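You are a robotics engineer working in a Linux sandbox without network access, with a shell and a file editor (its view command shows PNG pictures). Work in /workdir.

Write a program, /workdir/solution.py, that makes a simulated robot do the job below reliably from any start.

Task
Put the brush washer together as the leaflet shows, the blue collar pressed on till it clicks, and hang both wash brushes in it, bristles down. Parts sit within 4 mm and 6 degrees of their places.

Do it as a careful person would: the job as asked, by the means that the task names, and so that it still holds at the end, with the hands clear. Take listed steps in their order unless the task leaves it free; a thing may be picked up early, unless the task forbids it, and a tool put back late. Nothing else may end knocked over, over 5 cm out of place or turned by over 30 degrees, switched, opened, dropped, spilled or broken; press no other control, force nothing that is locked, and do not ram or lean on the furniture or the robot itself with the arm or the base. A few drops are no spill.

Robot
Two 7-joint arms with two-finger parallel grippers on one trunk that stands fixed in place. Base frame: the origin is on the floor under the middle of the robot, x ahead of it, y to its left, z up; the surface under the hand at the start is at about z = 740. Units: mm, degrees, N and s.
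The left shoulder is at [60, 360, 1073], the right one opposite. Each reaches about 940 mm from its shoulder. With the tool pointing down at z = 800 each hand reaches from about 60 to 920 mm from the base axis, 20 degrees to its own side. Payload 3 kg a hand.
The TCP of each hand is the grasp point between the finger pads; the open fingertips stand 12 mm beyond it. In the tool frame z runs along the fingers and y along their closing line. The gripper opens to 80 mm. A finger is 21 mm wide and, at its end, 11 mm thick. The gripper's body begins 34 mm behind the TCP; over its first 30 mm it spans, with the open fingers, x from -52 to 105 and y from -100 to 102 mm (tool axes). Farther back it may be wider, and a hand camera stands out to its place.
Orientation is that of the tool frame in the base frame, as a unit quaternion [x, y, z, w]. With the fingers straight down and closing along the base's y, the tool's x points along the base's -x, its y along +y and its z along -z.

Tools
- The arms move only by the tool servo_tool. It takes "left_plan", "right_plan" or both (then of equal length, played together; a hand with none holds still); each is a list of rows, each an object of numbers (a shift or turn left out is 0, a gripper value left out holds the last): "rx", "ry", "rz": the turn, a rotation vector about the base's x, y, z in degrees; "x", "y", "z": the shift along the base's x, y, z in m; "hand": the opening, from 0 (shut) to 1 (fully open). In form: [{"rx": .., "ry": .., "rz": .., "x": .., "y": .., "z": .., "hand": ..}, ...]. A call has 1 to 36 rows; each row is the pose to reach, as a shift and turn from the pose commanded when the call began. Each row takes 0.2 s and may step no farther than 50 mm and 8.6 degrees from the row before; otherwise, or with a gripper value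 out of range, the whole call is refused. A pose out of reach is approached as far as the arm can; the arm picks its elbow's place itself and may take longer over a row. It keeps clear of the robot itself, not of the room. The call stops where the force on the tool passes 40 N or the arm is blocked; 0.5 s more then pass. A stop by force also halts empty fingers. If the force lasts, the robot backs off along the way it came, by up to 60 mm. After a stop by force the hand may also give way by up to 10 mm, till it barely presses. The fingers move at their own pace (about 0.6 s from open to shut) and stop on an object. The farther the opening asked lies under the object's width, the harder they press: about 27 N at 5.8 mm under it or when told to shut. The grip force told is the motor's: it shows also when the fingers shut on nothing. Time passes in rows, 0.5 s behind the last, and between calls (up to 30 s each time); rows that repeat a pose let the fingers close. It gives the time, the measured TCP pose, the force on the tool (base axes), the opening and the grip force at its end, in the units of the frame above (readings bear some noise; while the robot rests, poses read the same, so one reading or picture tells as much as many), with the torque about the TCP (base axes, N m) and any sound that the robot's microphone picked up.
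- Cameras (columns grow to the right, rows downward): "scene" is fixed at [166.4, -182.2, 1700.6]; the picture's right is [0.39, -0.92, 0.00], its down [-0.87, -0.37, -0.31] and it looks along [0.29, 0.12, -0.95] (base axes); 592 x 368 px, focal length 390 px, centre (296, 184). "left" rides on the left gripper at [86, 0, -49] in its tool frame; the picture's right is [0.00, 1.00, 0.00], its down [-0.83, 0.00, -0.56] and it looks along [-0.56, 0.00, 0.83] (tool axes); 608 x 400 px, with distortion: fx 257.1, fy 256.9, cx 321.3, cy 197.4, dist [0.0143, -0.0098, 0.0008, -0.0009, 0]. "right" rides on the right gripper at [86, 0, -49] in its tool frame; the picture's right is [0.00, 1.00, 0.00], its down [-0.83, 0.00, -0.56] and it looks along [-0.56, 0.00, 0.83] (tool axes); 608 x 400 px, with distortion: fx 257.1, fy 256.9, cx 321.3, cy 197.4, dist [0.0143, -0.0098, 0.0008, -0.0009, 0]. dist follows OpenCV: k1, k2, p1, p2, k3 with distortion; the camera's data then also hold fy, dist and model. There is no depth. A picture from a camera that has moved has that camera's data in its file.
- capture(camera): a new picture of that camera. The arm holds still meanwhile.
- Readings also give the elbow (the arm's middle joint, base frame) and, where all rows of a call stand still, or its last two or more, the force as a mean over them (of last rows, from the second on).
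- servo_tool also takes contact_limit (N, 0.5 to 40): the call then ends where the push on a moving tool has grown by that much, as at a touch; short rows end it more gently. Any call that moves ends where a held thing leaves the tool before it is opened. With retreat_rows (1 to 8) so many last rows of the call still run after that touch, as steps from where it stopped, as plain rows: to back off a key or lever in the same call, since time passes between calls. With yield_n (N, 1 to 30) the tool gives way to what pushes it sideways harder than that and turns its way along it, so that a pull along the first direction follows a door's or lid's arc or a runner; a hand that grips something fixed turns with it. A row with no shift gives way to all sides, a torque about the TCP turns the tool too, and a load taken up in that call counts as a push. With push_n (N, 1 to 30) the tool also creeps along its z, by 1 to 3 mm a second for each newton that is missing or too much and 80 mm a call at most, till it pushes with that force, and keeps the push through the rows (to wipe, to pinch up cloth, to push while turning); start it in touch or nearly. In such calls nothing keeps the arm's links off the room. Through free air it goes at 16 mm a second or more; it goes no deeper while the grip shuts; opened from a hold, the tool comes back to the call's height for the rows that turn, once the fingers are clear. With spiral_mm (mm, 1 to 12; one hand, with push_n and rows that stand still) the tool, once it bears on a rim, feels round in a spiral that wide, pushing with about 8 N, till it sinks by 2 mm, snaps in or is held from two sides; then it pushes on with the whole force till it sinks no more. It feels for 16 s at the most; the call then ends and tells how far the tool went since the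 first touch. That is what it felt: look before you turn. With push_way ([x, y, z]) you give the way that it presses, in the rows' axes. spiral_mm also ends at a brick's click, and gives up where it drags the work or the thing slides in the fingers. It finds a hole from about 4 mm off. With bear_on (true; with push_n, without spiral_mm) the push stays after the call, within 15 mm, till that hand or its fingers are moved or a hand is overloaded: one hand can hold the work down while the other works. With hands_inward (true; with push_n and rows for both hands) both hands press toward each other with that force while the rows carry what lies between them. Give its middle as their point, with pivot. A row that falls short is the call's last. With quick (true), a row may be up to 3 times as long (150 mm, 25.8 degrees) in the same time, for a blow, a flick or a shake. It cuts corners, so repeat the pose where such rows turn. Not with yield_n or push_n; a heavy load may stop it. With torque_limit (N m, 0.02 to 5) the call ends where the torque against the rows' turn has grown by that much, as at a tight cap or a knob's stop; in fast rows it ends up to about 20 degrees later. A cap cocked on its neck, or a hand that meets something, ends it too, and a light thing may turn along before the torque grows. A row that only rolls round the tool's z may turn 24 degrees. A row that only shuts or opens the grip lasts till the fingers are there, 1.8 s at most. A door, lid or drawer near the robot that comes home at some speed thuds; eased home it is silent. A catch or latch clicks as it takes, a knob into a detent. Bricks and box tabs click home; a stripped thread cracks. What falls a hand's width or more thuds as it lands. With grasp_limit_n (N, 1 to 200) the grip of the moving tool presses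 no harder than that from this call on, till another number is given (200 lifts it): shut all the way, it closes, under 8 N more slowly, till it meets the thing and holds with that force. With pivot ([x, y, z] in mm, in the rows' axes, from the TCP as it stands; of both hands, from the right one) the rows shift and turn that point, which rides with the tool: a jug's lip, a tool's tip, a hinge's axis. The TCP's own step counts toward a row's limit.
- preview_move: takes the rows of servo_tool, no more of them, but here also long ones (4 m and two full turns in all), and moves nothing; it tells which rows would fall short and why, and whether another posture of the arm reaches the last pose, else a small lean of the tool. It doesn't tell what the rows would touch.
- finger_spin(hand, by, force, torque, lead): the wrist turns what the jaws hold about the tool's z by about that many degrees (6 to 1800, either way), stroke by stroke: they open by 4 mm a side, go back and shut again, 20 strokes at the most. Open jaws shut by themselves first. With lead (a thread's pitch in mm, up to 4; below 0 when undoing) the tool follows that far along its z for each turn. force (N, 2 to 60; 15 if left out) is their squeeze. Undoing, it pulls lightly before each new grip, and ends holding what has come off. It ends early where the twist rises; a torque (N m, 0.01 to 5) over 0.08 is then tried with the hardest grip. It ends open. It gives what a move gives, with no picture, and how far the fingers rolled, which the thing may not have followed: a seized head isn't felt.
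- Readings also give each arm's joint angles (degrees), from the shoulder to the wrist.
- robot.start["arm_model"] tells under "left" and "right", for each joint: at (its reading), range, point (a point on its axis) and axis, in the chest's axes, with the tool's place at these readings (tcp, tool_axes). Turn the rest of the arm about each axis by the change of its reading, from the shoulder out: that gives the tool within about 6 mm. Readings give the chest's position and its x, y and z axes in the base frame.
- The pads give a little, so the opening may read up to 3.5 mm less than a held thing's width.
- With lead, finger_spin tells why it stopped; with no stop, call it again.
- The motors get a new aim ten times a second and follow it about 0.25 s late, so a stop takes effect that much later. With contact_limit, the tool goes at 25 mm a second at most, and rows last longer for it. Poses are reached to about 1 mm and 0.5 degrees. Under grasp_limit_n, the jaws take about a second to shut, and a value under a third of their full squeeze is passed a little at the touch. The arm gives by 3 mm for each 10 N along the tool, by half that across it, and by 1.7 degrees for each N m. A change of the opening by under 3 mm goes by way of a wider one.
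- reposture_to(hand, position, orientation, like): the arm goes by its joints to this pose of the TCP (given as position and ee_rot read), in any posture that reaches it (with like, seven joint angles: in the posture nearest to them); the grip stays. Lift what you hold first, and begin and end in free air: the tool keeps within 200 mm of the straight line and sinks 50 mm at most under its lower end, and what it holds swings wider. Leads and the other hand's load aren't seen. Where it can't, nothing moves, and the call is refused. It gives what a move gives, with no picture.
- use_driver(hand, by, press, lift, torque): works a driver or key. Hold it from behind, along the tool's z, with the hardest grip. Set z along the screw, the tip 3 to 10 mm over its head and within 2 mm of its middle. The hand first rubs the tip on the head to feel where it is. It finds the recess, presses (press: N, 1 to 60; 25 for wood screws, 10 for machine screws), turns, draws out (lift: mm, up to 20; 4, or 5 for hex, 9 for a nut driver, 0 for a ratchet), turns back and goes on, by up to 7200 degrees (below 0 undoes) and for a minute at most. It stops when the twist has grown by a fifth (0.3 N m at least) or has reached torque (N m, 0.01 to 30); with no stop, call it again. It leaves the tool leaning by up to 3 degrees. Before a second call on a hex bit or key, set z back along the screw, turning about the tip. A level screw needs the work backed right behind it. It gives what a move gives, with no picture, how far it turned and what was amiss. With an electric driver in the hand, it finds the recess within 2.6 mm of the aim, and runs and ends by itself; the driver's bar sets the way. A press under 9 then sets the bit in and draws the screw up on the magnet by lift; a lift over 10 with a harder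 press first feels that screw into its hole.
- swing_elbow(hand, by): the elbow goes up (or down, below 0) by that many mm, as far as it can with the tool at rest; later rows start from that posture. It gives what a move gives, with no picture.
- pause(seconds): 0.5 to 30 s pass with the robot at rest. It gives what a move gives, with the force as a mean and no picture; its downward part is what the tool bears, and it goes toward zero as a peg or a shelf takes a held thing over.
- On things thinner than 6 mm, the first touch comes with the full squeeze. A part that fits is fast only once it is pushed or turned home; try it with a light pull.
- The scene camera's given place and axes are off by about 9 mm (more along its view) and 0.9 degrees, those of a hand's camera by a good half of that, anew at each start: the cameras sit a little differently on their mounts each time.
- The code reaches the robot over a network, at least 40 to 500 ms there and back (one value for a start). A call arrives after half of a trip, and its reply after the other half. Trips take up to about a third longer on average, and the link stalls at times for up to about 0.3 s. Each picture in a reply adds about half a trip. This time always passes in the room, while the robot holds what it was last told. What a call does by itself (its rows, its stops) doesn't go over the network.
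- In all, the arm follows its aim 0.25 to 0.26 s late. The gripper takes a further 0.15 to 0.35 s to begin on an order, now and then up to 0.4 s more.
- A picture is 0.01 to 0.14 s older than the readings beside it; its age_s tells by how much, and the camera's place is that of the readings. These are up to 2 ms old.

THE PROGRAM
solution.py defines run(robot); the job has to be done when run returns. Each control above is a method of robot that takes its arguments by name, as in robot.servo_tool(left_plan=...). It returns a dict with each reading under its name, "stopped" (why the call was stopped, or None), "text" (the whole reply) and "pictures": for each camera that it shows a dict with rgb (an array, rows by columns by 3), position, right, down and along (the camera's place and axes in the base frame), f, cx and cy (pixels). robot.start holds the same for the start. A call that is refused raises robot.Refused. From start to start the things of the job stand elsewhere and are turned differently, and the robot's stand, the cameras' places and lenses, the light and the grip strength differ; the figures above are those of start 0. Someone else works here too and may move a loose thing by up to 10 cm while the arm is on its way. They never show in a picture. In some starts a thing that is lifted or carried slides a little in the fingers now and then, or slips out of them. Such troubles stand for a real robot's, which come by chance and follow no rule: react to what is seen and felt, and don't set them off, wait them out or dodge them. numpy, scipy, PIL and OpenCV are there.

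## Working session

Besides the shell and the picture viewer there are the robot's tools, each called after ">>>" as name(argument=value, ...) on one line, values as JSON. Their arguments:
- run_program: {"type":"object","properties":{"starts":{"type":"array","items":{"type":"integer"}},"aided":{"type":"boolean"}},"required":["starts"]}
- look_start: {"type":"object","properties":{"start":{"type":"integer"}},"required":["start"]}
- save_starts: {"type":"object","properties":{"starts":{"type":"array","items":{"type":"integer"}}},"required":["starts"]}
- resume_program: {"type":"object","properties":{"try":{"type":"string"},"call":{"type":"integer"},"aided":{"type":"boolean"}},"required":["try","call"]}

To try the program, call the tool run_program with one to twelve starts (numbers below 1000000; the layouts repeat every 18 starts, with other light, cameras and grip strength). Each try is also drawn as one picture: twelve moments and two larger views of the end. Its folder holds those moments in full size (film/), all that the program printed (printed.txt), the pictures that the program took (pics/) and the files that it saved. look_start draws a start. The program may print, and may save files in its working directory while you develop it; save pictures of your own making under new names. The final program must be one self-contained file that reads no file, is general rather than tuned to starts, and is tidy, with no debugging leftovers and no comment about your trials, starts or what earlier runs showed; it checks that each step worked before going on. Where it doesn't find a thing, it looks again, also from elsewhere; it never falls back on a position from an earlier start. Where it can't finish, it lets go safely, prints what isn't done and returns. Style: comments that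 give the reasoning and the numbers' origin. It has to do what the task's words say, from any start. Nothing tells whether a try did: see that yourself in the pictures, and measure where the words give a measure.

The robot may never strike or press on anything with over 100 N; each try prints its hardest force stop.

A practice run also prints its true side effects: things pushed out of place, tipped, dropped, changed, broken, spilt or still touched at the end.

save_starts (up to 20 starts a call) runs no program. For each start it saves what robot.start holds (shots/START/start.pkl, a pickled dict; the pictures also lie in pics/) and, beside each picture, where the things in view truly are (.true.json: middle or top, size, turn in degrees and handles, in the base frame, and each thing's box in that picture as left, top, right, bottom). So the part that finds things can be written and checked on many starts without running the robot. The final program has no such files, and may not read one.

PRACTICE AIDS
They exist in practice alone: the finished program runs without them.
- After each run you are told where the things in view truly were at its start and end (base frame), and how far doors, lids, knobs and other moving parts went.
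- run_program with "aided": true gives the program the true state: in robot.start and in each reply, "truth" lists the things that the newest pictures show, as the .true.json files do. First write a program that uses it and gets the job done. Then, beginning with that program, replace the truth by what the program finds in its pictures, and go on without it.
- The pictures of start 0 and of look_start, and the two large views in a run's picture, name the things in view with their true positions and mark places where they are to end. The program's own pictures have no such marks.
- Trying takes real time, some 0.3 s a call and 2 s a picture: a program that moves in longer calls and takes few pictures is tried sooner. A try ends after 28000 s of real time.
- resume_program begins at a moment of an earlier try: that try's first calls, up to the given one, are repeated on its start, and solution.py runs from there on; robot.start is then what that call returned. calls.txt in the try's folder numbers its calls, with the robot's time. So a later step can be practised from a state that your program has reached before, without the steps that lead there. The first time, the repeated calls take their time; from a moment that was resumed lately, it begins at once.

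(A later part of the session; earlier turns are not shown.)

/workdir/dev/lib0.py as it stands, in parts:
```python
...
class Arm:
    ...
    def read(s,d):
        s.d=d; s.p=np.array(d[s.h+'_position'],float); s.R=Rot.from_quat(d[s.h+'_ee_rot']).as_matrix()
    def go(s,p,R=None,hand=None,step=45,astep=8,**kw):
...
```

View /workdir/dev/v.png

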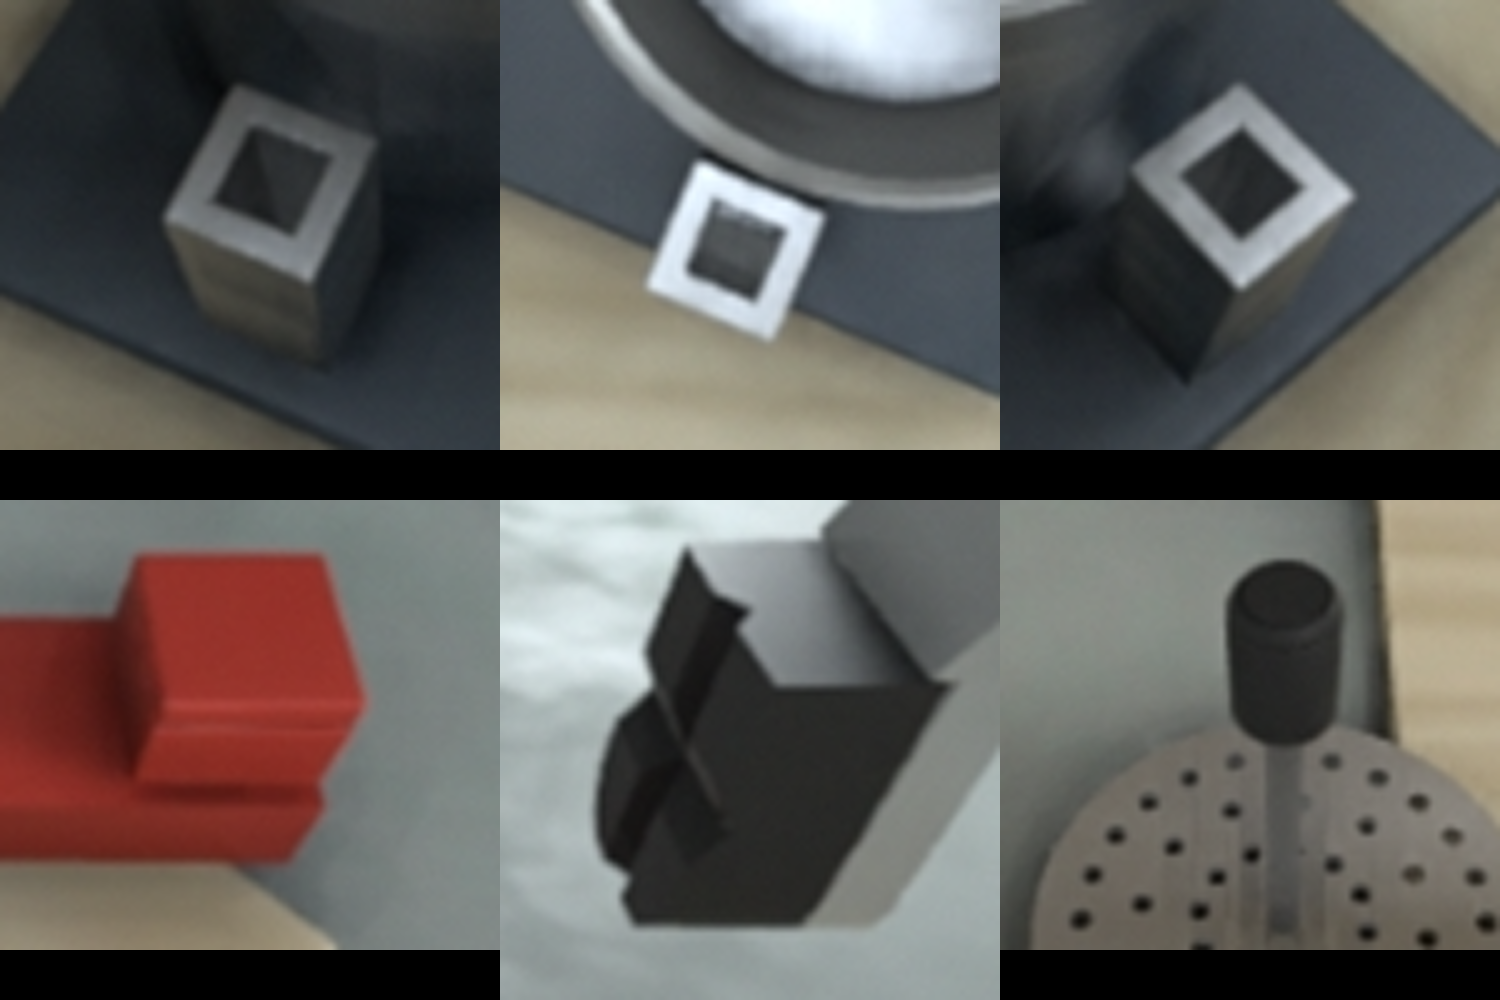

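```bash
mkdir -p /workdir/src; cd /workdir; cat > src/a_geom.py <<'E'
import numpy as np
import cv2
from scipy.spatial.transform import Rotation

# ------------------------------------------------------------------ geometry
# Lengths are in mm, angles in degrees. A pose is a 4 x 4 matrix.

X, Y, Z = np.eye(3)


def unit(v):
    v = np.asarray(v, float)
    return v / (np.linalg.norm(v, axis=-1, keepdims=True) + 1e-12)


def pose(R=None, p=(0, 0, 0)):
    T = np.eye(4)
    T[:3, :3] = np.eye(3) if R is None else R
    T[:3, 3] = p
    return T


def shift(*p):
    return pose(None, np.ravel(p))


def turn(axis, degrees):
    return pose(Rotation.from_rotvec(unit(axis) * degrees, degrees=True).as_matrix())


def inv(T):
    return pose(T[:3, :3].T, -T[:3, :3].T @ T[:3, 3])


def apply(T, P):
    return np.asarray(P, float) @ T[:3, :3].T + T[:3, 3]


def frame(z, x, p=(0, 0, 0)):
    """The pose with this z axis and its x axis as near to x as can be."""
    z = unit(z)
    y = unit(np.cross(z, x))
    return pose(np.column_stack([np.cross(y, z), y, z]), p)


def rotvec(R):
    return Rotation.from_matrix(R[:3, :3]).as_rotvec(degrees=True)


def angle(a, b):
    return float(np.degrees(np.arccos(np.clip(unit(a) @ unit(b), -1, 1))))


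def heading(degrees):
    return np.array([np.cos(np.radians(degrees)), np.sin(np.radians(degrees)), 0])


def bearing(v):
    return float(np.degrees(np.arctan2(v[1], v[0])))


def norm(v):
    return float(np.linalg.norm(v))


# ---------------------------------------------------------------- the solids
# A solid tells where a camera should see its edges (points, tangents and which
# of them face the eye) and where rays first meet it.

class Box:
    """A block from corner lo to corner hi, its edges rounded by `radius`."""

    def __init__(self, lo, hi, radius=0.0, step=4.0, creases=True):
        self.lo, self.hi = np.array(lo, float), np.array(hi, float)
        self.radius, self.creases = radius, creases
        mid, half = (self.lo + self.hi) / 2, (self.hi - self.lo) / 2
        rows = []
        for a in range(3):
            t, b, c = np.eye(3)[[a, (a + 1) % 3, (a + 2) % 3]]
            for s in spaced(2 * half[a], step):
                for n1 in (b, -b):
                    for n2 in (c, -c):
                        rows.append([mid + t * half * (2 * s - 1) + (n1 + n2) * (half - radius), t, n1, n2])
        self.core, self.tangent, self.n1, self.n2 = np.array(rows).transpose(1, 0, 2)

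    def edges(self, eye):
        sight = eye - self.core
        a, b = (sight * self.n1).sum(1), (sight * self.n2).sum(1)
        outline = (a > 0) != (b > 0)
        # On a rounded edge the outline lies where the surface is square to the sight line.
        out = np.where(outline[:, None], np.abs(b)[:, None] * self.n1 + np.abs(a)[:, None] * self.n2,
                       self.n1 + self.n2)
        return self.core + self.radius * unit(out), self.tangent, outline | (self.creases & (a > 0))

    def first_hit(self, eye, rays):
        with np.errstate(divide='ignore', invalid='ignore'):
            a, b = (self.lo + 0.6 * self.radius - eye) / rays, (self.hi - 0.6 * self.radius - eye) / rays
        near, far = np.minimum(a, b).max(1), np.maximum(a, b).min(1)
        return np.where((near < far) & (near > 0), near, np.inf)


class Lathe:
    """A turned body round the z axis through `at`. The profile's (r, z) corners run
    counter-clockwise; those listed in `rings` show as lines even inside the outline."""

    def __init__(self, profile, rings=(), at=(0, 0, 0), step=4.0):
        self.profile, self.at = np.array(profile, float), np.array(at, float)
        d = np.roll(self.profile, -1, 0) - self.profile
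        normal = unit(np.column_stack([d[:, 1], -d[:, 0]]))
        sides, circles = [], []
        for i, (r, z) in enumerate(self.profile):
            if normal[i, 0] > 0.3:
                sides += [[r + s * d[i, 0], z + s * d[i, 1], *normal[i], sign]
                          for s in spaced(norm(d[i]), step) for sign in (1, -1)]
            if r > 1:
                count = 4 * max(3, round(r * np.pi / 2 / step))
                circles += [[r, z, *normal[i - 1], *normal[i], a, i in rings]
                            for a in np.arange(count) * 2 * np.pi / count]
        self.sides, self.circles = np.reshape(sides, (-1, 5)).T, np.array(circles, float).T

    def edges(self, eye):
        eye = eye - self.at
        far, toward = np.hypot(eye[0], eye[1]) + 1e-9, np.arctan2(eye[1], eye[0])
        r, z, nr, nz, sign = self.sides
        cosine = (r - nz * (eye[2] - z) / nr) / far
        a = toward + sign * np.arccos(np.clip(cosine, -1, 1))
        P = np.column_stack([r * np.cos(a), r * np.sin(a), z])
        T = np.column_stack([-nz * np.cos(a), -nz * np.sin(a), nr])
        r, z, nr1, nz1, nr2, nz2, a, ring = self.circles
        radial, up = far * np.cos(a - toward) - r, eye[2] - z
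        front1, front2 = nr1 * radial + nz1 * up > 0, nr2 * radial + nz2 * up > 0
        return (np.vstack([P, np.column_stack([r * np.cos(a), r * np.sin(a), z])]) + self.at,
                np.vstack([T, np.column_stack([-np.sin(a), np.cos(a), 0 * a])]),
                np.r_[np.abs(cosine) < 0.97, (front1 != front2) | (front1 & (ring > 0))])

    def first_hit(self, eye, rays):
        eye = eye - self.at
        best = np.full(len(rays), np.inf)
        flat2, mixed, eye2 = (rays[:, :2] ** 2).sum(1), rays[:, :2] @ eye[:2], eye[:2] @ eye[:2]
        with np.errstate(divide='ignore', invalid='ignore'):
            for (r0, z0), (r1, z1) in zip(self.profile, np.roll(self.profile, -1, 0)):
                if abs(z1 - z0) < 1e-6:
                    t = (z0 - eye[2]) / rays[:, 2]
                    r2 = flat2 * t * t + 2 * mixed * t + eye2
                    best = np.where((t > 0) & (t < best) & ((r2 - r0 * r0) * (r2 - r1 * r1) < 0), t, best)
                elif r0 + r1 > 0:
                    slope = (r1 - r0) / (z1 - z0)
                    k0, k1 = r0 + slope * (eye[2] - z0), slope * rays[:, 2]
                    a, b, c = flat2 - k1 * k1, mixed - k0 * k1, eye2 - k0 * k0
                    root = np.sqrt(b * b - a * c)
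                    for t in ((-b - root) / a, (-b + root) / a):
                        z = eye[2] + t * rays[:, 2]
                        best = np.where((t > 0) & (t < best) & ((z - z0) * (z - z1) < 0), t, best)
        return best


class Line:
    """A closed line on a surface, such as the mouth of a hole; it hides nothing."""

    def __init__(self, corners, normal=Z, step=4.0):
        corners = np.array(corners, float)
        rows = [[a + s * (b - a), unit(b - a)] for a, b in zip(corners, np.roll(corners, -1, 0))
                for s in spaced(norm(b - a), step)]
        (self.points, self.tangent), self.normal = np.array(rows).transpose(1, 0, 2), normal

    def edges(self, eye):
        return self.points, self.tangent, unit(eye - self.points) @ self.normal > 0.2

    def first_hit(self, eye, rays):
        return np.full(len(rays), np.inf)


def spaced(length, step):
    """Where to sample an edge, as fractions of it; corners are left out as they blur."""
    count = max(1, int(length / step))
    return (np.arange(count) + 1) / (count + 1)


def circle(x, y, z, r, count=20):
    r = r / np.cos(np.pi / count)       # the sides' middles then lie on the circle
    return [np.array([x, y, z]) + r * heading(a) for a in np.arange(count) * 360 / count]


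def square(x, y, z, side):
    return [(x + a * side / 2, y + b * side / 2, z) for a, b in ((1, 1), (-1, 1), (-1, -1), (1, -1))]
E
cat > dev/meas.py <<'E'
import sys, json, glob; sys.path.insert(0,'/workdir/src')
from a_geom import *
import a_geom
from scipy.optimize import least_squares
def load(f):
    j=json.load(open(f[:-4]+'.json')); rgb=cv2.imread(f)[:,:,::-1].astype(np.float32)
    R=np.column_stack([j['right'],j['down'],j['along']]); u,_,vt=np.linalg.svd(R)
    return dict(f=f,T=pose(u@vt,j['position']),j=j,img=cv2.GaussianBlur(rgb,(0,0),0.6),hand='left' if 'left' in f else 'right')
def proj(v,m,P,df=0):
    T=v['T']@pose(Rotation.from_rotvec(m[:3],degrees=True).as_matrix(),m[3:6]); c=apply(inv(T),P); j=v['j']
    x,y=c[:,0]/c[:,2],c[:,1]/c[:,2]; k1,k2,p1,p2,k3=j['dist']; r2=x*x+y*y; s=1+k1*r2+k2*r2*r2
    return np.c_[(x*s+2*p1*x*y+p2*(r2+2*x*x))*(j['f']+df)+j['cx'],(y*s+p1*(r2+2*y*y)+2*p2*x*y)*(j['fy']+df)+j['cy']],c[:,2],T[:3,3]
def fingers(u): return (u[:,1]>285)&((u[:,0]<225)|(u[:,0]>405))
def search(img,u,n,K):
    s=np.arange(-K-1,K+1.01,0.5); pts=(u[:,None]+s[None,:,None]*n[:,None]).astype(np.float32)
    pr=cv2.remap(img,pts[...,0],pts[...,1],cv2.INTER_CUBIC)
    g=np.linalg.norm(pr[:,2:]-pr[:,:-2],axis=2); s=s[1:-1]
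    pk=(g[:,1:-1]>=g[:,:-2])&(g[:,1:-1]>g[:,2:]); sc=pk*g[:,1:-1]*np.exp(-(s[1:-1]/K)**2)
    i=sc.argmax(1)+1; a=np.arange(len(u)); g0,g1,g2=g[a,i-1],g[a,i],g[a,i+1]
    return s[i]+0.25*(g0-g2)/(g0-2*g1+g2-1e-6), np.where(sc.max(1)>0,g1,0)
def run(build,D,free,views,out,Ks=(6,4,3,2,1.5,1.5),draw=None):
    for K in Ks:
        counts={}; 
        orig=a_geom.spaced; rec=[]
        def sp(l,s): r=orig(l,s); rec.append(r); return r
        a_geom.spaced=sp; B=build(D); a_geom.spaced=orig
        cor=[]
        def mount(D,h): return np.array([D[h[0]+str(i)] for i in range(6)])
        def pts(B,eye):
            o=[]
            for T,sol in B:
                e=apply(inv(T),eye)
                for s in sol:
                    P,Tn,ok=s.edges(e); o.append((apply(T,P),Tn@T[:3,:3].T,ok))
            return [np.concatenate(x) for x in zip(*o)]
        for v in views:
            m=mount(D,v['hand']); eye=proj(v,m,np.zeros((1,3)))[2]
            P,Tn,ok=pts(B,eye); u,z,_=proj(v,m,P,D['df'])
            ok&=(z>30)&(z<330)&(u[:,0]>8)&(u[:,0]<600)&(u[:,1]>8)&(u[:,1]<392)&~fingers(u)
            dist=np.linalg.norm(P-eye,axis=1); rays=(P-eye)/dist[:,None]
            for T,sol in B:
                for s in sol: ok&=s.first_hit(apply(inv(T),eye),rays@T[:3,:3])>dist-2.5
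            idx=np.nonzero(ok)[0]
            if not len(idx): cor.append(None); continue
            t=unit(proj(v,m,P[idx]+Tn[idx]*0.1,D['df'])[0]-u[idx]); n=np.c_[-t[:,1],t[:,0]]
            s,g=search(v['img'],u[idx],n,K); k=g>6
            cor.append((idx[k],n[k],(u[idx]+n*s[:,None])[k],np.minimum(1,g[k]/20),u[idx]))
        def res(x):
            E=dict(D); E.update(zip(free,x)); it=iter(rec); a_geom.spaced=lambda l,s: next(it); B=build(E); a_geom.spaced=orig; r=[]
            for v,c in zip(views,cor):
                if c is None: continue
                m=mount(E,v['hand']); eye=proj(v,m,np.zeros((1,3)))[2]
                r.append(((proj(v,m,pts(B,eye)[0][c[0]],E['df'])[0]-c[2])*c[1]).sum(1)*c[3])
            return np.concatenate(r+[(x-x0)*0.3])
        x0=np.array([D[k] for k in free],float)
        s=least_squares(res,x0,loss='cauchy',f_scale=K/5,max_nfev=6); D.update(zip(free,s.x)); print(K,len(s.fun),'med',np.median(abs(s.fun)).round(3))
    print({k:round(float(D[k]),2) for k in free})
    ims=[]
    for v,c in zip(views,cor):
        if c is None or (draw and not any(d in v['f'] for d in draw)): continue
        im=cv2.resize(cv2.imread(v['f']),None,fx=4,fy=4,interpolation=cv2.INTER_CUBIC)
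        for p in c[4]: cv2.circle(im,tuple(int(round(a)) for a in (p+0.5)*4-0.5),1,(0,255,0),-1)
        lo=np.maximum(c[4].min(0)*4-30,0).astype(int); hi=(c[4].max(0)*4+30).astype(int)
        ims.append(im[lo[1]:hi[1],lo[0]:hi[0]][::-1,::-1])
    H=max(i.shape[0] for i in ims); W=max(i.shape[1] for i in ims); cols=max(1,1900//W)
    ims=[cv2.copyMakeBorder(i,0,H-i.shape[0],0,W-i.shape[1],0) for i in ims]
    while len(ims)%cols: ims.append(np.zeros_like(ims[0]))
    cv2.imwrite(out,np.vstack([np.hstack(ims[i:i+cols]) for i in range(0,len(ims),cols)]))
    return D
E
cat > dev/meas_pot.py <<'E'
from meas import *
V=[load(f) for f in sorted(glob.glob('../runs/004_start0/pics/*right.png'))[1:]]
D=dict(df=0,x=490.7,y=-86.3,yaw=158,z=751,b=55,f=78,w=55,h=6,R=44,ri=41.5,H=76,sx=62,sw=9.5,sh=46,hole=11,rad=1,
  hx=627,hy=-254,hz=751,hyaw=-46,hL=49.5,hw=12,hh=12,c0=29.5,c1=49.5,cw=10,ch=26,h1=-38,h2=-6,hr=5.2)
for h in 'lr':
    for i in range(6): D[h+str(i)]=0
D['r5']=3
def build(d):
    g=type('o',(),d)
    pot=[Box((-g.b,-g.w,0),(g.f,g.w,g.h),g.rad,creases=False),Lathe([(0,6),(g.R,6),(g.R,g.H-.6),(g.R-.6,g.H),(g.ri+.6,g.H),(g.ri,g.H-.6),(g.ri,8),(0,8)],rings=(5,),step=4.01),
      Box((g.sx-g.sw,-g.sw,6),(g.sx+g.sw,g.sw,g.sh),0,2),Line(square(g.sx,0,g.sh,g.hole),step=1.5)]
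    han=[Box((-g.hL,-g.hw,0),(g.hL,g.hw,g.hh),0,3),Box((g.c0,-g.cw,g.hh),(g.c1,g.cw,g.ch),0,3),Line(circle(g.h1,0,g.hh,g.hr)),Line(circle(g.h2,0,g.hh,g.hr))]
    return [(shift(g.x,g.y,g.z)@turn(Z,g.yaw),pot),(shift(g.hx,g.hy,g.hz)@turn(Z,g.hyaw),han)]
import a_geom
a_geom.round=lambda x:int(x//4*4+2)
fr=[k for k in D if k not in('df','rad') and k[0]!='l']
D=run(build,D,fr,V,'v.png',Ks=(9,7,5,4,3,2,1.5),draw=['003','006','013','022'])
json.dump(D,open('D_pot.json','w'))
E
cd dev; time python3 meas_pot.py
```

```text
Traceback (most recent call last):
  File "/workdir/dev/meas_pot.py", line 17, in <module>
    D=run(build,D,fr,V,'v.png',Ks=(9,7,5,4,3,2,1.5),draw=['003','006','013','022'])
  File "/workdir/dev/meas.py", line 56, in run
    s=least_squares(res,x0,loss='cauchy',f_scale=K/5,max_nfev=6); D.update(zip(free,s.x)); print(K,len(s.fun),'med',np.median(abs(s.fun)).round(3))
  File "/workdir/dev/meas.py", line 53, in res
    r.append(((proj(v,m,pts(B,eye)[0][c[0]],E['df'])[0]-c[2])*c[1]).sum(1)*c[3])
                        ~~~~~~~~~~~~~^^^^^^
IndexError: index 1161 is out of bounds for axis 0 with size 1160

real	0m4.525s
user	0m3.668s
sys	0m0.441s
```

View /workdir/dev/v.png

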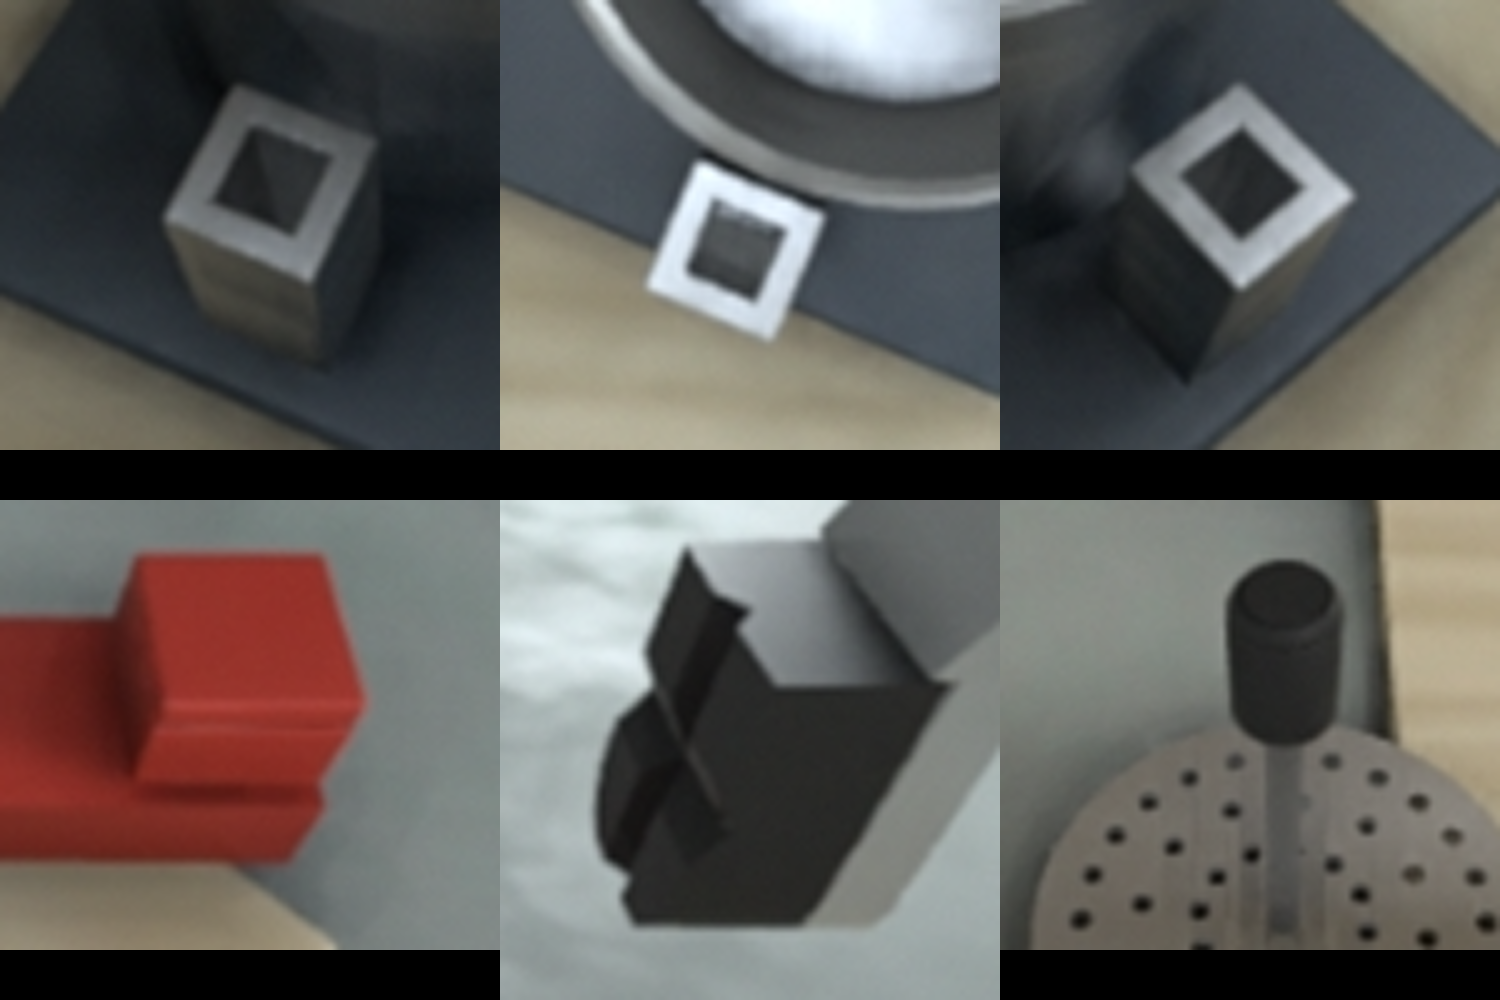

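```bash
cd /workdir/dev; sed -i 's/^a_geom.round=.*/a_geom.round=lambda x:14 if x>9 else 5/' meas_pot.py; time python3 meas_pot.py
```

```text
9 4769 med 1.703
7 4944 med 0.511
5 4860 med 0.288
4 4735 med 0.253
3 4593 med 0.234
2 4551 med 0.214
1.5 4510 med 0.2
{'x': 490.9, 'y': -87.17, 'yaw': 157.97, 'z': 749.16, 'b': 54.7, 'f': 77.76, 'w': 54.6, 'h': 9.28, 'R': 43.94, 'ri': 40.79, 'H': 78.24, 'sx': 60.92, 'sw': 9.32, 'sh': 49.31, 'hole': 10.51, 'hx': 627.82, 'hy': -254.34, 'hz': 751.1, 'hyaw': -45.76, 'hL': 49.6, 'hw': 11.96, 'hh': 11.68, 'c0': 30.97, 'c1': 49.28, 'cw': 9.12, 'ch': 25.52, 'h1': -37.66, 'h2': -3.65, 'hr': 5.03, 'r0': 0.1, 'r1': 0.81, 'r2': -0.51, 'r3': 2.05, 'r4': -0.67, 'r5': 7.83}
real	1m9.730s
user	1m12.078s
sys	0m0.387s
```

View /workdir/dev/v.png

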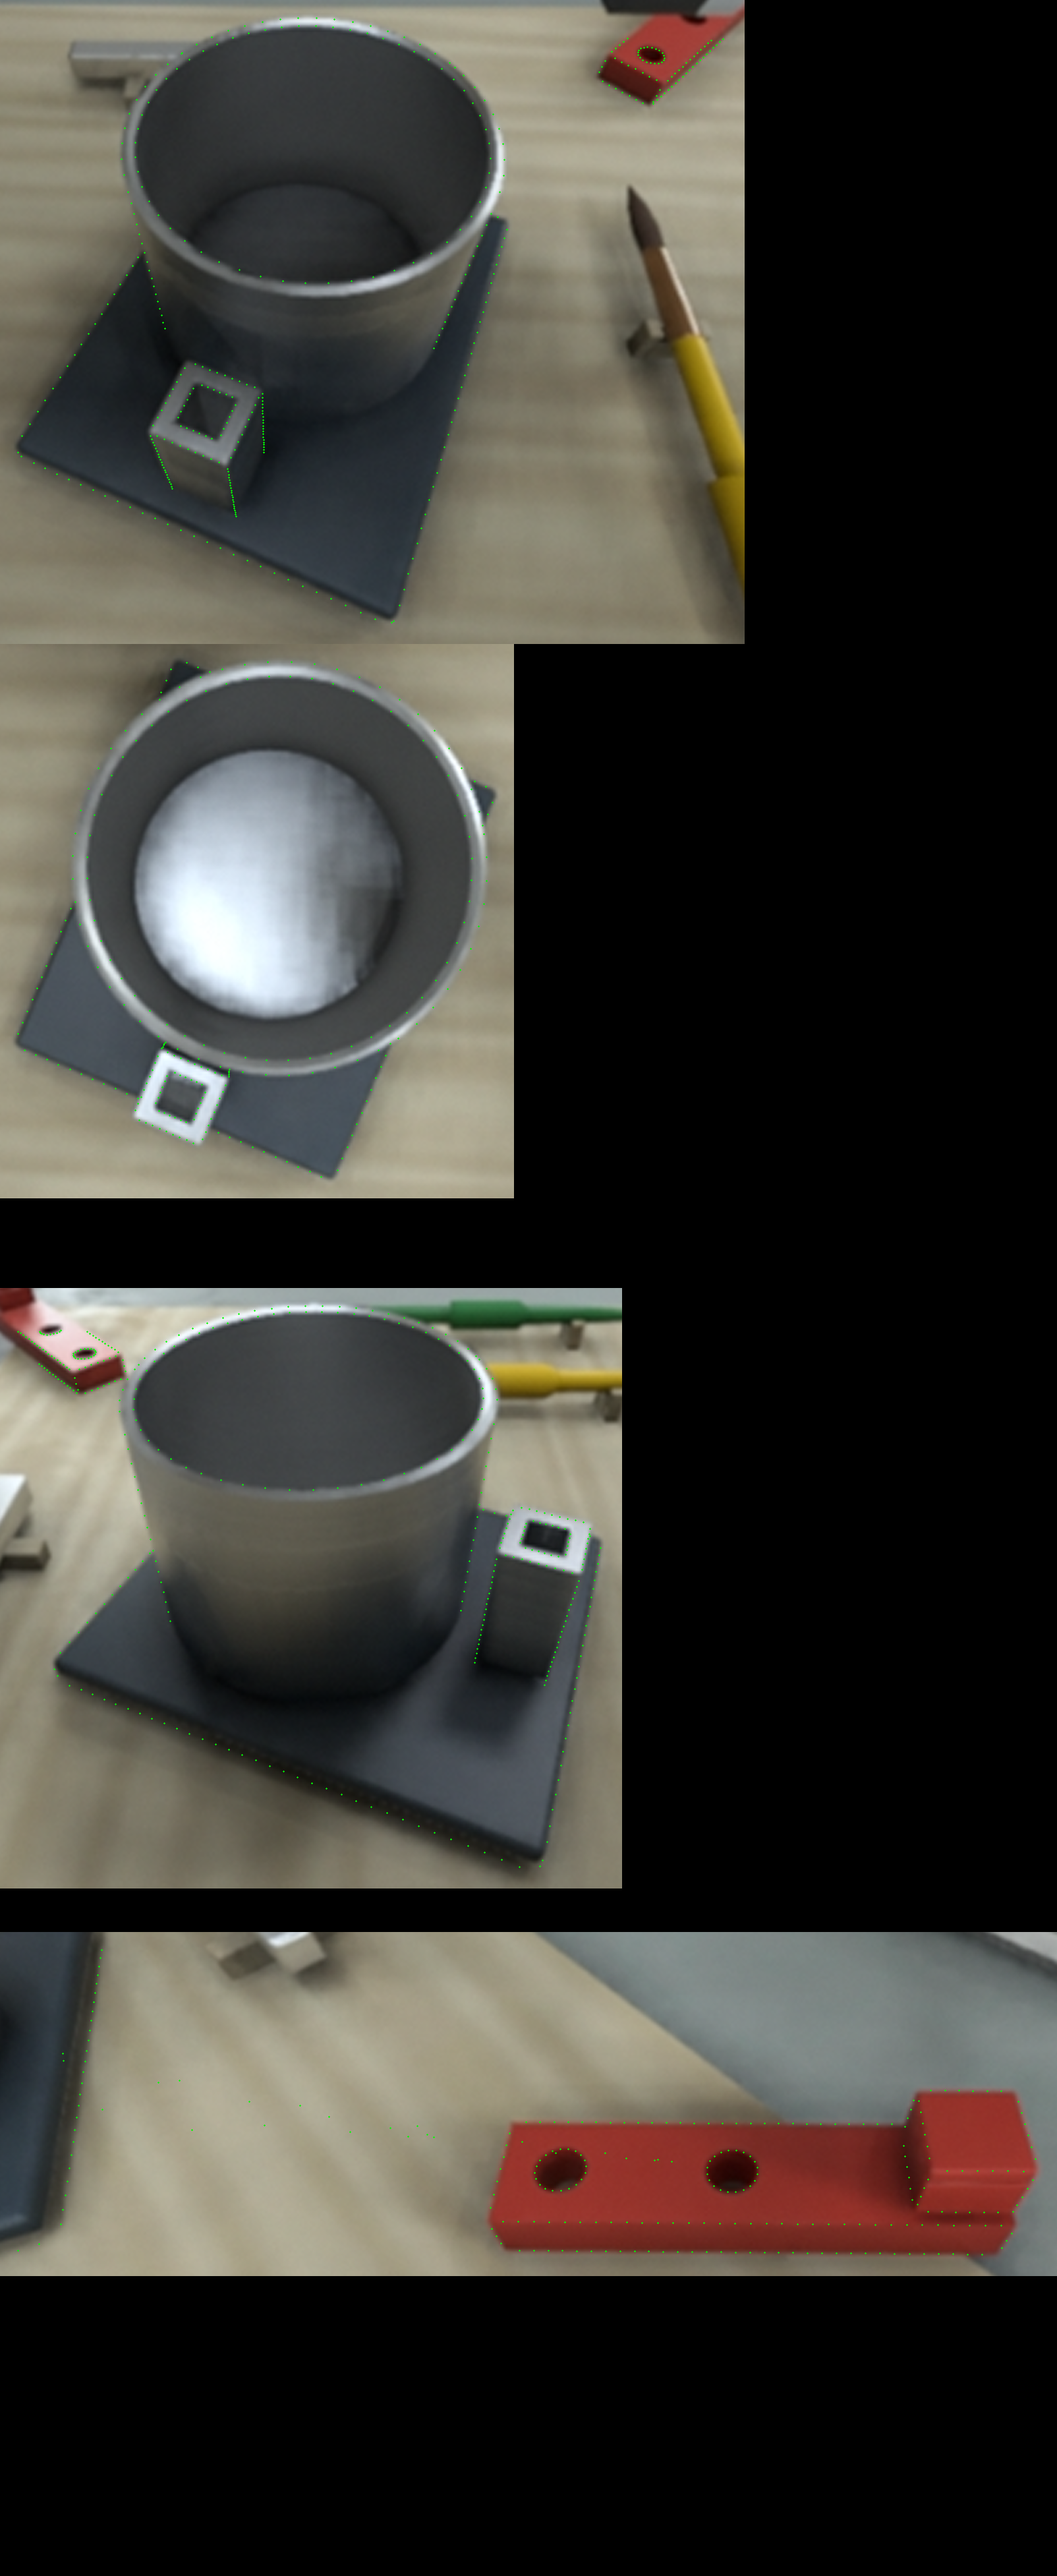

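```bash
cd /workdir/dev; python3 - <<'E'
s=open('meas.py').read()
s=s.replace("r2=x*x+y*y; s=","r2=np.minimum(x*x+y*y,2.5); s=").replace("fx=4,fy=4","fx=ZM,fy=ZM").replace("(p+0.5)*4-0.5","(p+0.5)*ZM-0.5").replace("min(0)*4-30","min(0)*ZM-20").replace("max(0)*4+30","max(0)*ZM+20").replace("def load(f)","ZM=3\ndef load(f)")
open('meas.py','w').write(s)
s=open('../src/a_geom.py').read()
s=s.replace('''radius=0.0, step=4.0, creases=True):''','''radius=0.0, step=4.0, creases=True, foot=True):''')
s=s.replace('''                        rows.append([mid + t * half * (2 * s - 1) + (n1 + n2) * (half - radius), t, n1, n2])''','''                        if foot or (n1 + n2)[2] >= 0:
                            rows.append([mid + t * half * (2 * s - 1) + (n1 + n2) * (half - radius), t, n1, n2])''')
open('../src/a_geom.py','w').write(s)
E
cat > meas_b.py <<'E'
from meas import *
import a_geom
a_geom.round=lambda x:14 if x>9 else 5
V=[load(f) for f in sorted(glob.glob('../runs/004_start0/pics/*right.png'))[1:] if any(k in f for k in ['003','006','011','013','035','039','041','043','046'])]
D=json.load(open('D_pot.json'))
D.update(bx=529.5,by=-197,bz=765,byaw=0,bp=0,gx=529.5,gy=-262,gz=765,gyaw=0,gp=0, r1_=3.6,z1=14,r2_=3.6,z2=28,r3_=4.5,z3=60,r4_=4.4,z4=101,r5_=7,z5=132,r6=5,z6=138,r7=4.6,z7=160,r8=3,z8=187,z9=189,
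 px=595,py=-62,pz=764,pyaw=90,pL=65.5,pw=5,prad=0.8)
def build(d):
    g=type('o',(),d)
    br=[Lathe([(0,0),(g.r1_*.7,g.z1*.5),(g.r1_,g.z1),(g.r2_,g.z2),(g.r3_,g.z3),(g.r4_,g.z4),(g.r5_,g.z4+.01),(g.r5_,g.z5),(g.r6,g.z6),(g.r7,g.z7),(g.r8,g.z8),(0,g.z9)],rings=(3,4,6),step=2.01)]
    return [(shift(g.bx,g.by,g.bz)@turn(Z,g.byaw)@turn(Y,-90+g.bp),br),(shift(g.gx,g.gy,g.gz)@turn(Z,g.gyaw)@turn(Y,-90+g.gp),br),
     (shift(g.px,g.py,g.pz)@turn(Z,g.pyaw),[Box((-g.pL,-g.pw,-g.pw),(g.pL,g.pw,g.pw),g.prad,step=2.5,creases=False)])]
fr='bx by bz byaw bp gx gy gz gyaw gp r1_ r2_ z2 r3_ z3 r4_ z4 r5_ z5 r6 z6 r7 r8 z9 px py pz pyaw pL pw prad'.split()
D=run(build,D,fr,V,'v.png',Ks=(5,3,2,1.5),draw=['039','035'])
E
cat > meas_l.py <<'E'
from meas import *
import a_geom
a_geom.round=lambda x:14 if x>9 else 5
V=[load(f) for f in sorted(glob.glob('../runs/004_start0/pics/*left.png'))[1:]]
D=json.load(open('D_pot.json'))
D.update(l5=-2,cx=566,cy=155,cz=751,R0=48,z0=10,R1=46.5,z1=12,z2=13,Rn=29,Ri=26,Hn=25,sx=403,sy=193,sz=740,sa=0,sb=0,sr=38.5,d0=10,d1=12,st=2.5,k0=65,kr=6.5,k1=85,ch=1.5,
 ox=485,oy=-66,oz=751,oyaw=0)
def build(d):
    g=type('o',(),d)
    col=[Lathe([(45,0),(g.R0,0),(g.R0,g.z0),(g.R1,g.z1),(g.Rn,g.z2),(g.Rn,g.Hn),(g.Ri,g.Hn),(g.Ri,10),(45,9)],rings=(5,6),step=3.01)]
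    sv=[Lathe([(0,g.d0),(g.sr,g.d0),(g.sr,g.d1),(g.st,g.d1),(g.st,g.k0),(g.kr-1,g.k0),(g.kr,g.k0+1),(g.kr,g.k1-g.ch),(g.kr-g.ch,g.k1),(0,g.k1)],rings=(2,),step=2.01)]
    return [(shift(g.cx,g.cy,g.cz),col),(shift(g.sx,g.sy,g.sz)@turn(X,g.sa)@turn(Y,g.sb),sv),(shift(g.ox,g.oy,g.oz)@turn(Z,g.oyaw),[Line([(165,240,0),(-165,240,0),(-165,-240,0),(165,-240,0)],step=8)])]
fr='l0 l1 l2 l3 l4 l5 cx cy cz R0 z0 R1 z1 Rn Ri Hn sx sy sa sb sr d0 d1 st k0 kr k1 ch ox oy oz oyaw'.split()
import meas
D=run(build,D,fr,V,'v2.png',Ks=(9,7,5,3,2,1.5),draw=['057','068'])
E
(python3 meas_b.py > b.log &  python3 meas_l.py > l.log; wait); cat b.log l.log; python3 -c "
import cv2
for f in ['v.png','v2.png']:
    i=cv2.imread(f); print(i.shape); s=min(1,1300/max(i.shape)); cv2.imwrite(f,cv2.resize(i,None,fx=s,fy=s,interpolation=cv2.INTER_AREA))"
```

```text
(3908, 1604, 3)
(1680, 1702, 3)Traceback (most recent call last):
Traceback (most recent call last):
  File "/workdir/dev/meas_l.py", line 15, in <module>
    D=run(build,D,fr,V,'v2.png',Ks=(9,7,5,3,2,1.5),draw=['057','068'])
  File "/workdir/dev/meas.py", line 57, in run
    s=least_squares(res,x0,loss='cauchy',f_scale=K/5,max_nfev=6); D.update(zip(free,s.x)); print(K,len(s.fun),'med',np.median(abs(s.fun)).round(3))
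  File "/workdir/dev/meas.py", line 54, in res
    r.append(((proj(v,m,pts(B,eye)[0][c[0]],E['df'])[0]-c[2])*c[1]).sum(1)*c[3])
                        ~~~~~~~~~~~~~^^^^^^
IndexError: index 1005 is out of bounds for axis 0 with size 923
  File "/workdir/dev/meas_b.py", line 14, in <module>
    D=run(build,D,fr,V,'v.png',Ks=(5,3,2,1.5),draw=['039','035'])
  File "/workdir/dev/meas.py", line 57, in run
    s=least_squares(res,x0,loss='cauchy',f_scale=K/5,max_nfev=6); D.update(zip(free,s.x)); print(K,len(s.fun),'med',np.median(abs(s.fun)).round(3))
    return func(*args, **kwargs)
    result = trf(vector_fun.fun, vector_fun.jac, x0, f0, J0, lb, ub, ftol, xtol,
                 gtol, max_nfev, x_scale, loss_function, tr_solver,
                 tr_options.copy(), verbose, callback=callback_wrapped)
    return trf_no_bounds(
        fun, jac, x0, f0, J0, ftol, xtol, gtol, max_nfev, x_scale,
        loss_function, tr_solver, tr_options, verbose, callback=callback)
    f_new = fun(x_new)
    self._update_fun()
    ~~~~~~~~~~~~~~~~^^
    self.f = self.fun_wrapped(xp_copy(self.x))
             ~~~~~~~~~~~~~~~~^^^^^^^^^^^^^^^^^
    return np.atleast_1d(self.fun(x))
                         ~~~~~~~~^^^
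    return self.f(x, *self.args, **self.kwargs)
           ~~~~~~^^^^^^^^^^^^^^^^^^^^^^^^^^^^^^
  File "/workdir/dev/meas.py", line 54, in res
    r.append(((proj(v,m,pts(B,eye)[0][c[0]],E['df'])[0]-c[2])*c[1]).sum(1)*c[3])
                        ~~~~~~~~~~~~~^^^^^^
IndexError: index 758 is out of bounds for axis 0 with size 676
```

View /workdir/dev/v2.png

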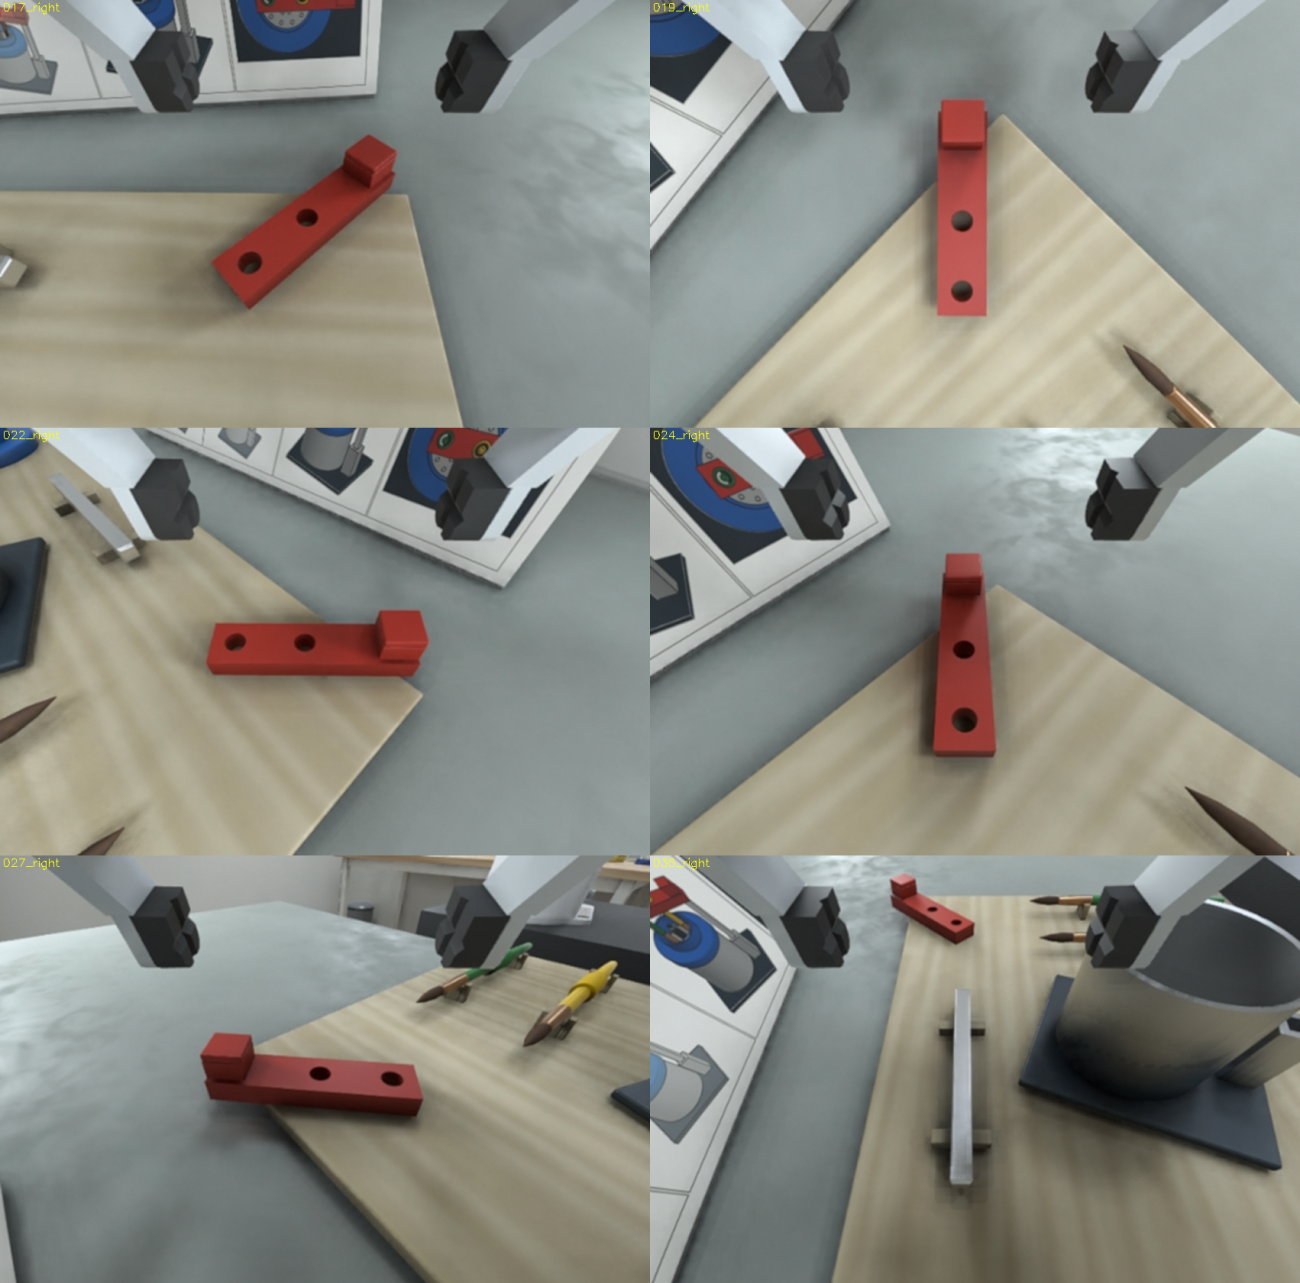

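```bash
cd /workdir/dev; rm v*.png; python3 - <<'E'
s=open('../src/a_geom.py').read()
s=s.replace('''                count = 4 * max(3, round(r * np.pi / 2 / step))
                circles += [[r, z, *normal[i - 1], *normal[i], a, i in rings]
                            for a in np.arange(count) * 2 * np.pi / count]''','''                circles += [[r, z, *normal[i - 1], *normal[i], 2 * np.pi * s, i in rings]
                            for s in spaced(2 * np.pi * r, min(step, r / 3))]''')
s=s.replace("            if r > 1:","            if r > 0:").replace("normal[i, 0] > 0.3","normal[i, 0] > 1e-6")
open('../src/a_geom.py','w').write(s)
s=open('meas_b.py').read().replace("g.z4+.01","g.z4"); open('meas_b.py','w').write(s)
s=open('meas_l.py').read().replace("(g.Rn,g.z2)","(g.Rn,g.z1)").replace("(g.R0,g.z0),(g.R1,g.z1)","(g.R0,g.z1-g.z0),(g.R0-g.z0,g.z1)").replace("z0=10","z0=1.5").replace("R1 z1","z1"); open('meas_l.py','w').write(s)
E
(python3 meas_b.py > b.log 2>&1 &  python3 meas_l.py > l.log 2>&1; wait); tail -n 3 b.log l.log; python3 -c "
import cv2
for f in ['v.png','v2.png']:
    i=cv2.imread(f); print(i.shape); s=min(1,1400/max(i.shape)); cv2.imwrite(f,cv2.resize(i,None,fx=s,fy=s,interpolation=cv2.INTER_AREA))"
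```

```text
==> b.log <==
    r.append(((proj(v,m,pts(B,eye)[0][c[0]],E['df'])[0]-c[2])*c[1]).sum(1)*c[3])
                        ~~~~~~~~~~~~~^^^^^^
IndexError: index 822 is out of bounds for axis 0 with size 820

==> l.log <==
2 2958 med 0.239
1.5 2885 med 0.227
{'l0': 0.57, 'l1': 0.79, 'l2': 0.18, 'l3': 2.14, 'l4': 2.07, 'l5': -1.43, 'cx': 565.63, 'cy': 154.58, 'cz': 749.38, 'R0': 47.7, 'z0': 0.01, 'z1': 10.98, 'Rn': 26.21, 'Ri': 26.28, 'Hn': 25.84, 'sx': 403.4, 'sy': 192.11, 'sa': -0.61, 'sb': -0.02, 'sr': 38.45, 'd0': 12.13, 'd1': 12.33, 'st': 2.44, 'k0': 64.82, 'kr': 6.33, 'k1': 84.52, 'ch': 1.93, 'ox': 485.34, 'oy': -67.73, 'oz': 749.36, 'oyaw': -0.09}[ WARN:0@0.017] global loadsave.cpp:275 findDecoder imread_('v.png'): can't open/read file: check file path/integrity
Traceback (most recent call last):
  File "<string>", line 4, in <module>
    i=cv2.imread(f); print(i.shape); s=min(1,1400/max(i.shape)); cv2.imwrite(f,cv2.resize(i,None,fx=s,fy=s,interpolation=cv2.INTER_AREA))
                           ^^^^^^^
AttributeError: 'NoneType' object has no attribute 'shape'
```

```bash
cd /workdir/dev; sed -i 's/(g.r5_,g.z4),/(g.r5_,g.z4+0.0),/' meas_b.py; python3 - <<'E'
s=open('meas.py').read()
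s=s.replace("def sp(l,s): r=orig(l,s); rec.append(r); return r","def sp(l,s): r=orig(l,s); rec.append(r); return r")
open('meas.py','w').write(s)
s=open('meas_b.py').read().replace("(g.r2_,g.z2)","(g.r2_,g.z2)").replace("z5=132","z5=132").replace("r6 z6 r7","r6 r7").replace("(g.r6,g.z6)","(g.r6,g.z5+4)"); open('meas_b.py','w').write(s)
s=open('meas_l.py').read().replace("Rn=29,Ri=26","Rn=30.5,Ri=26.5").replace("l5=-2","l0=.57,l1=.79,l2=.18,l3=2.1,l4=2,l5=-1.4").replace("Ks=(9,7,5,3,2,1.5)","Ks=(4,3,2,1.5)").replace(" z0 z1"," z1").replace("z0=1.5","z0=1.0"); open('meas_l.py','w').write(s)
E
(python3 meas_b.py > b.log 2>&1 &  python3 meas_l.py > l.log 2>&1; wait); tail -n 3 b.log l.log; python3 -c "
import cv2
for f in ['v2.png','v.png']:
    i=cv2.imread(f); print(i.shape); s=min(1,1400/max(i.shape)); cv2.imwrite(f,cv2.resize(i,None,fx=s,fy=s,interpolation=cv2.INTER_AREA))"
```

```text
==> b.log <==
    r.append(((proj(v,m,pts(B,eye)[0][c[0]],E['df'])[0]-c[2])*c[1]).sum(1)*c[3])
                        ~~~~~~~~~~~~~^^^^^^
IndexError: index 822 is out of bounds for axis 0 with size 820

==> l.log <==
2 3176 med 0.203
1.5 3154 med 0.187
{'l0': 0.56, 'l1': 0.77, 'l2': 0.17, 'l3': 2.21, 'l4': 2.14, 'l5': -1.62, 'cx': 565.65, 'cy': 154.59, 'cz': 749.93, 'R0': 47.75, 'z1': 11.62, 'Rn': 29.47, 'Ri': 26.31, 'Hn': 25.36, 'sx': 403.41, 'sy': 192.07, 'sa': -0.67, 'sb': 0.01, 'sr': 38.5, 'd0': 12.42, 'd1': 12.44, 'st': 2.44, 'k0': 64.77, 'kr': 6.3, 'k1': 85.7, 'ch': 2.91, 'ox': 485.52, 'oy': -67.76, 'oz': 749.54, 'oyaw': -0.06}
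(1358, 1373, 3)[ WARN:0@0.224] global loadsave.cpp:275 findDecoder imread_('v.png'): can't open/read file: check file path/integrity
Traceback (most recent call last):
  File "<string>", line 4, in <module>
    i=cv2.imread(f); print(i.shape); s=min(1,1400/max(i.shape)); cv2.imwrite(f,cv2.resize(i,None,fx=s,fy=s,interpolation=cv2.INTER_AREA))
                           ^^^^^^^
AttributeError: 'NoneType' object has no attribute 'shape'
```

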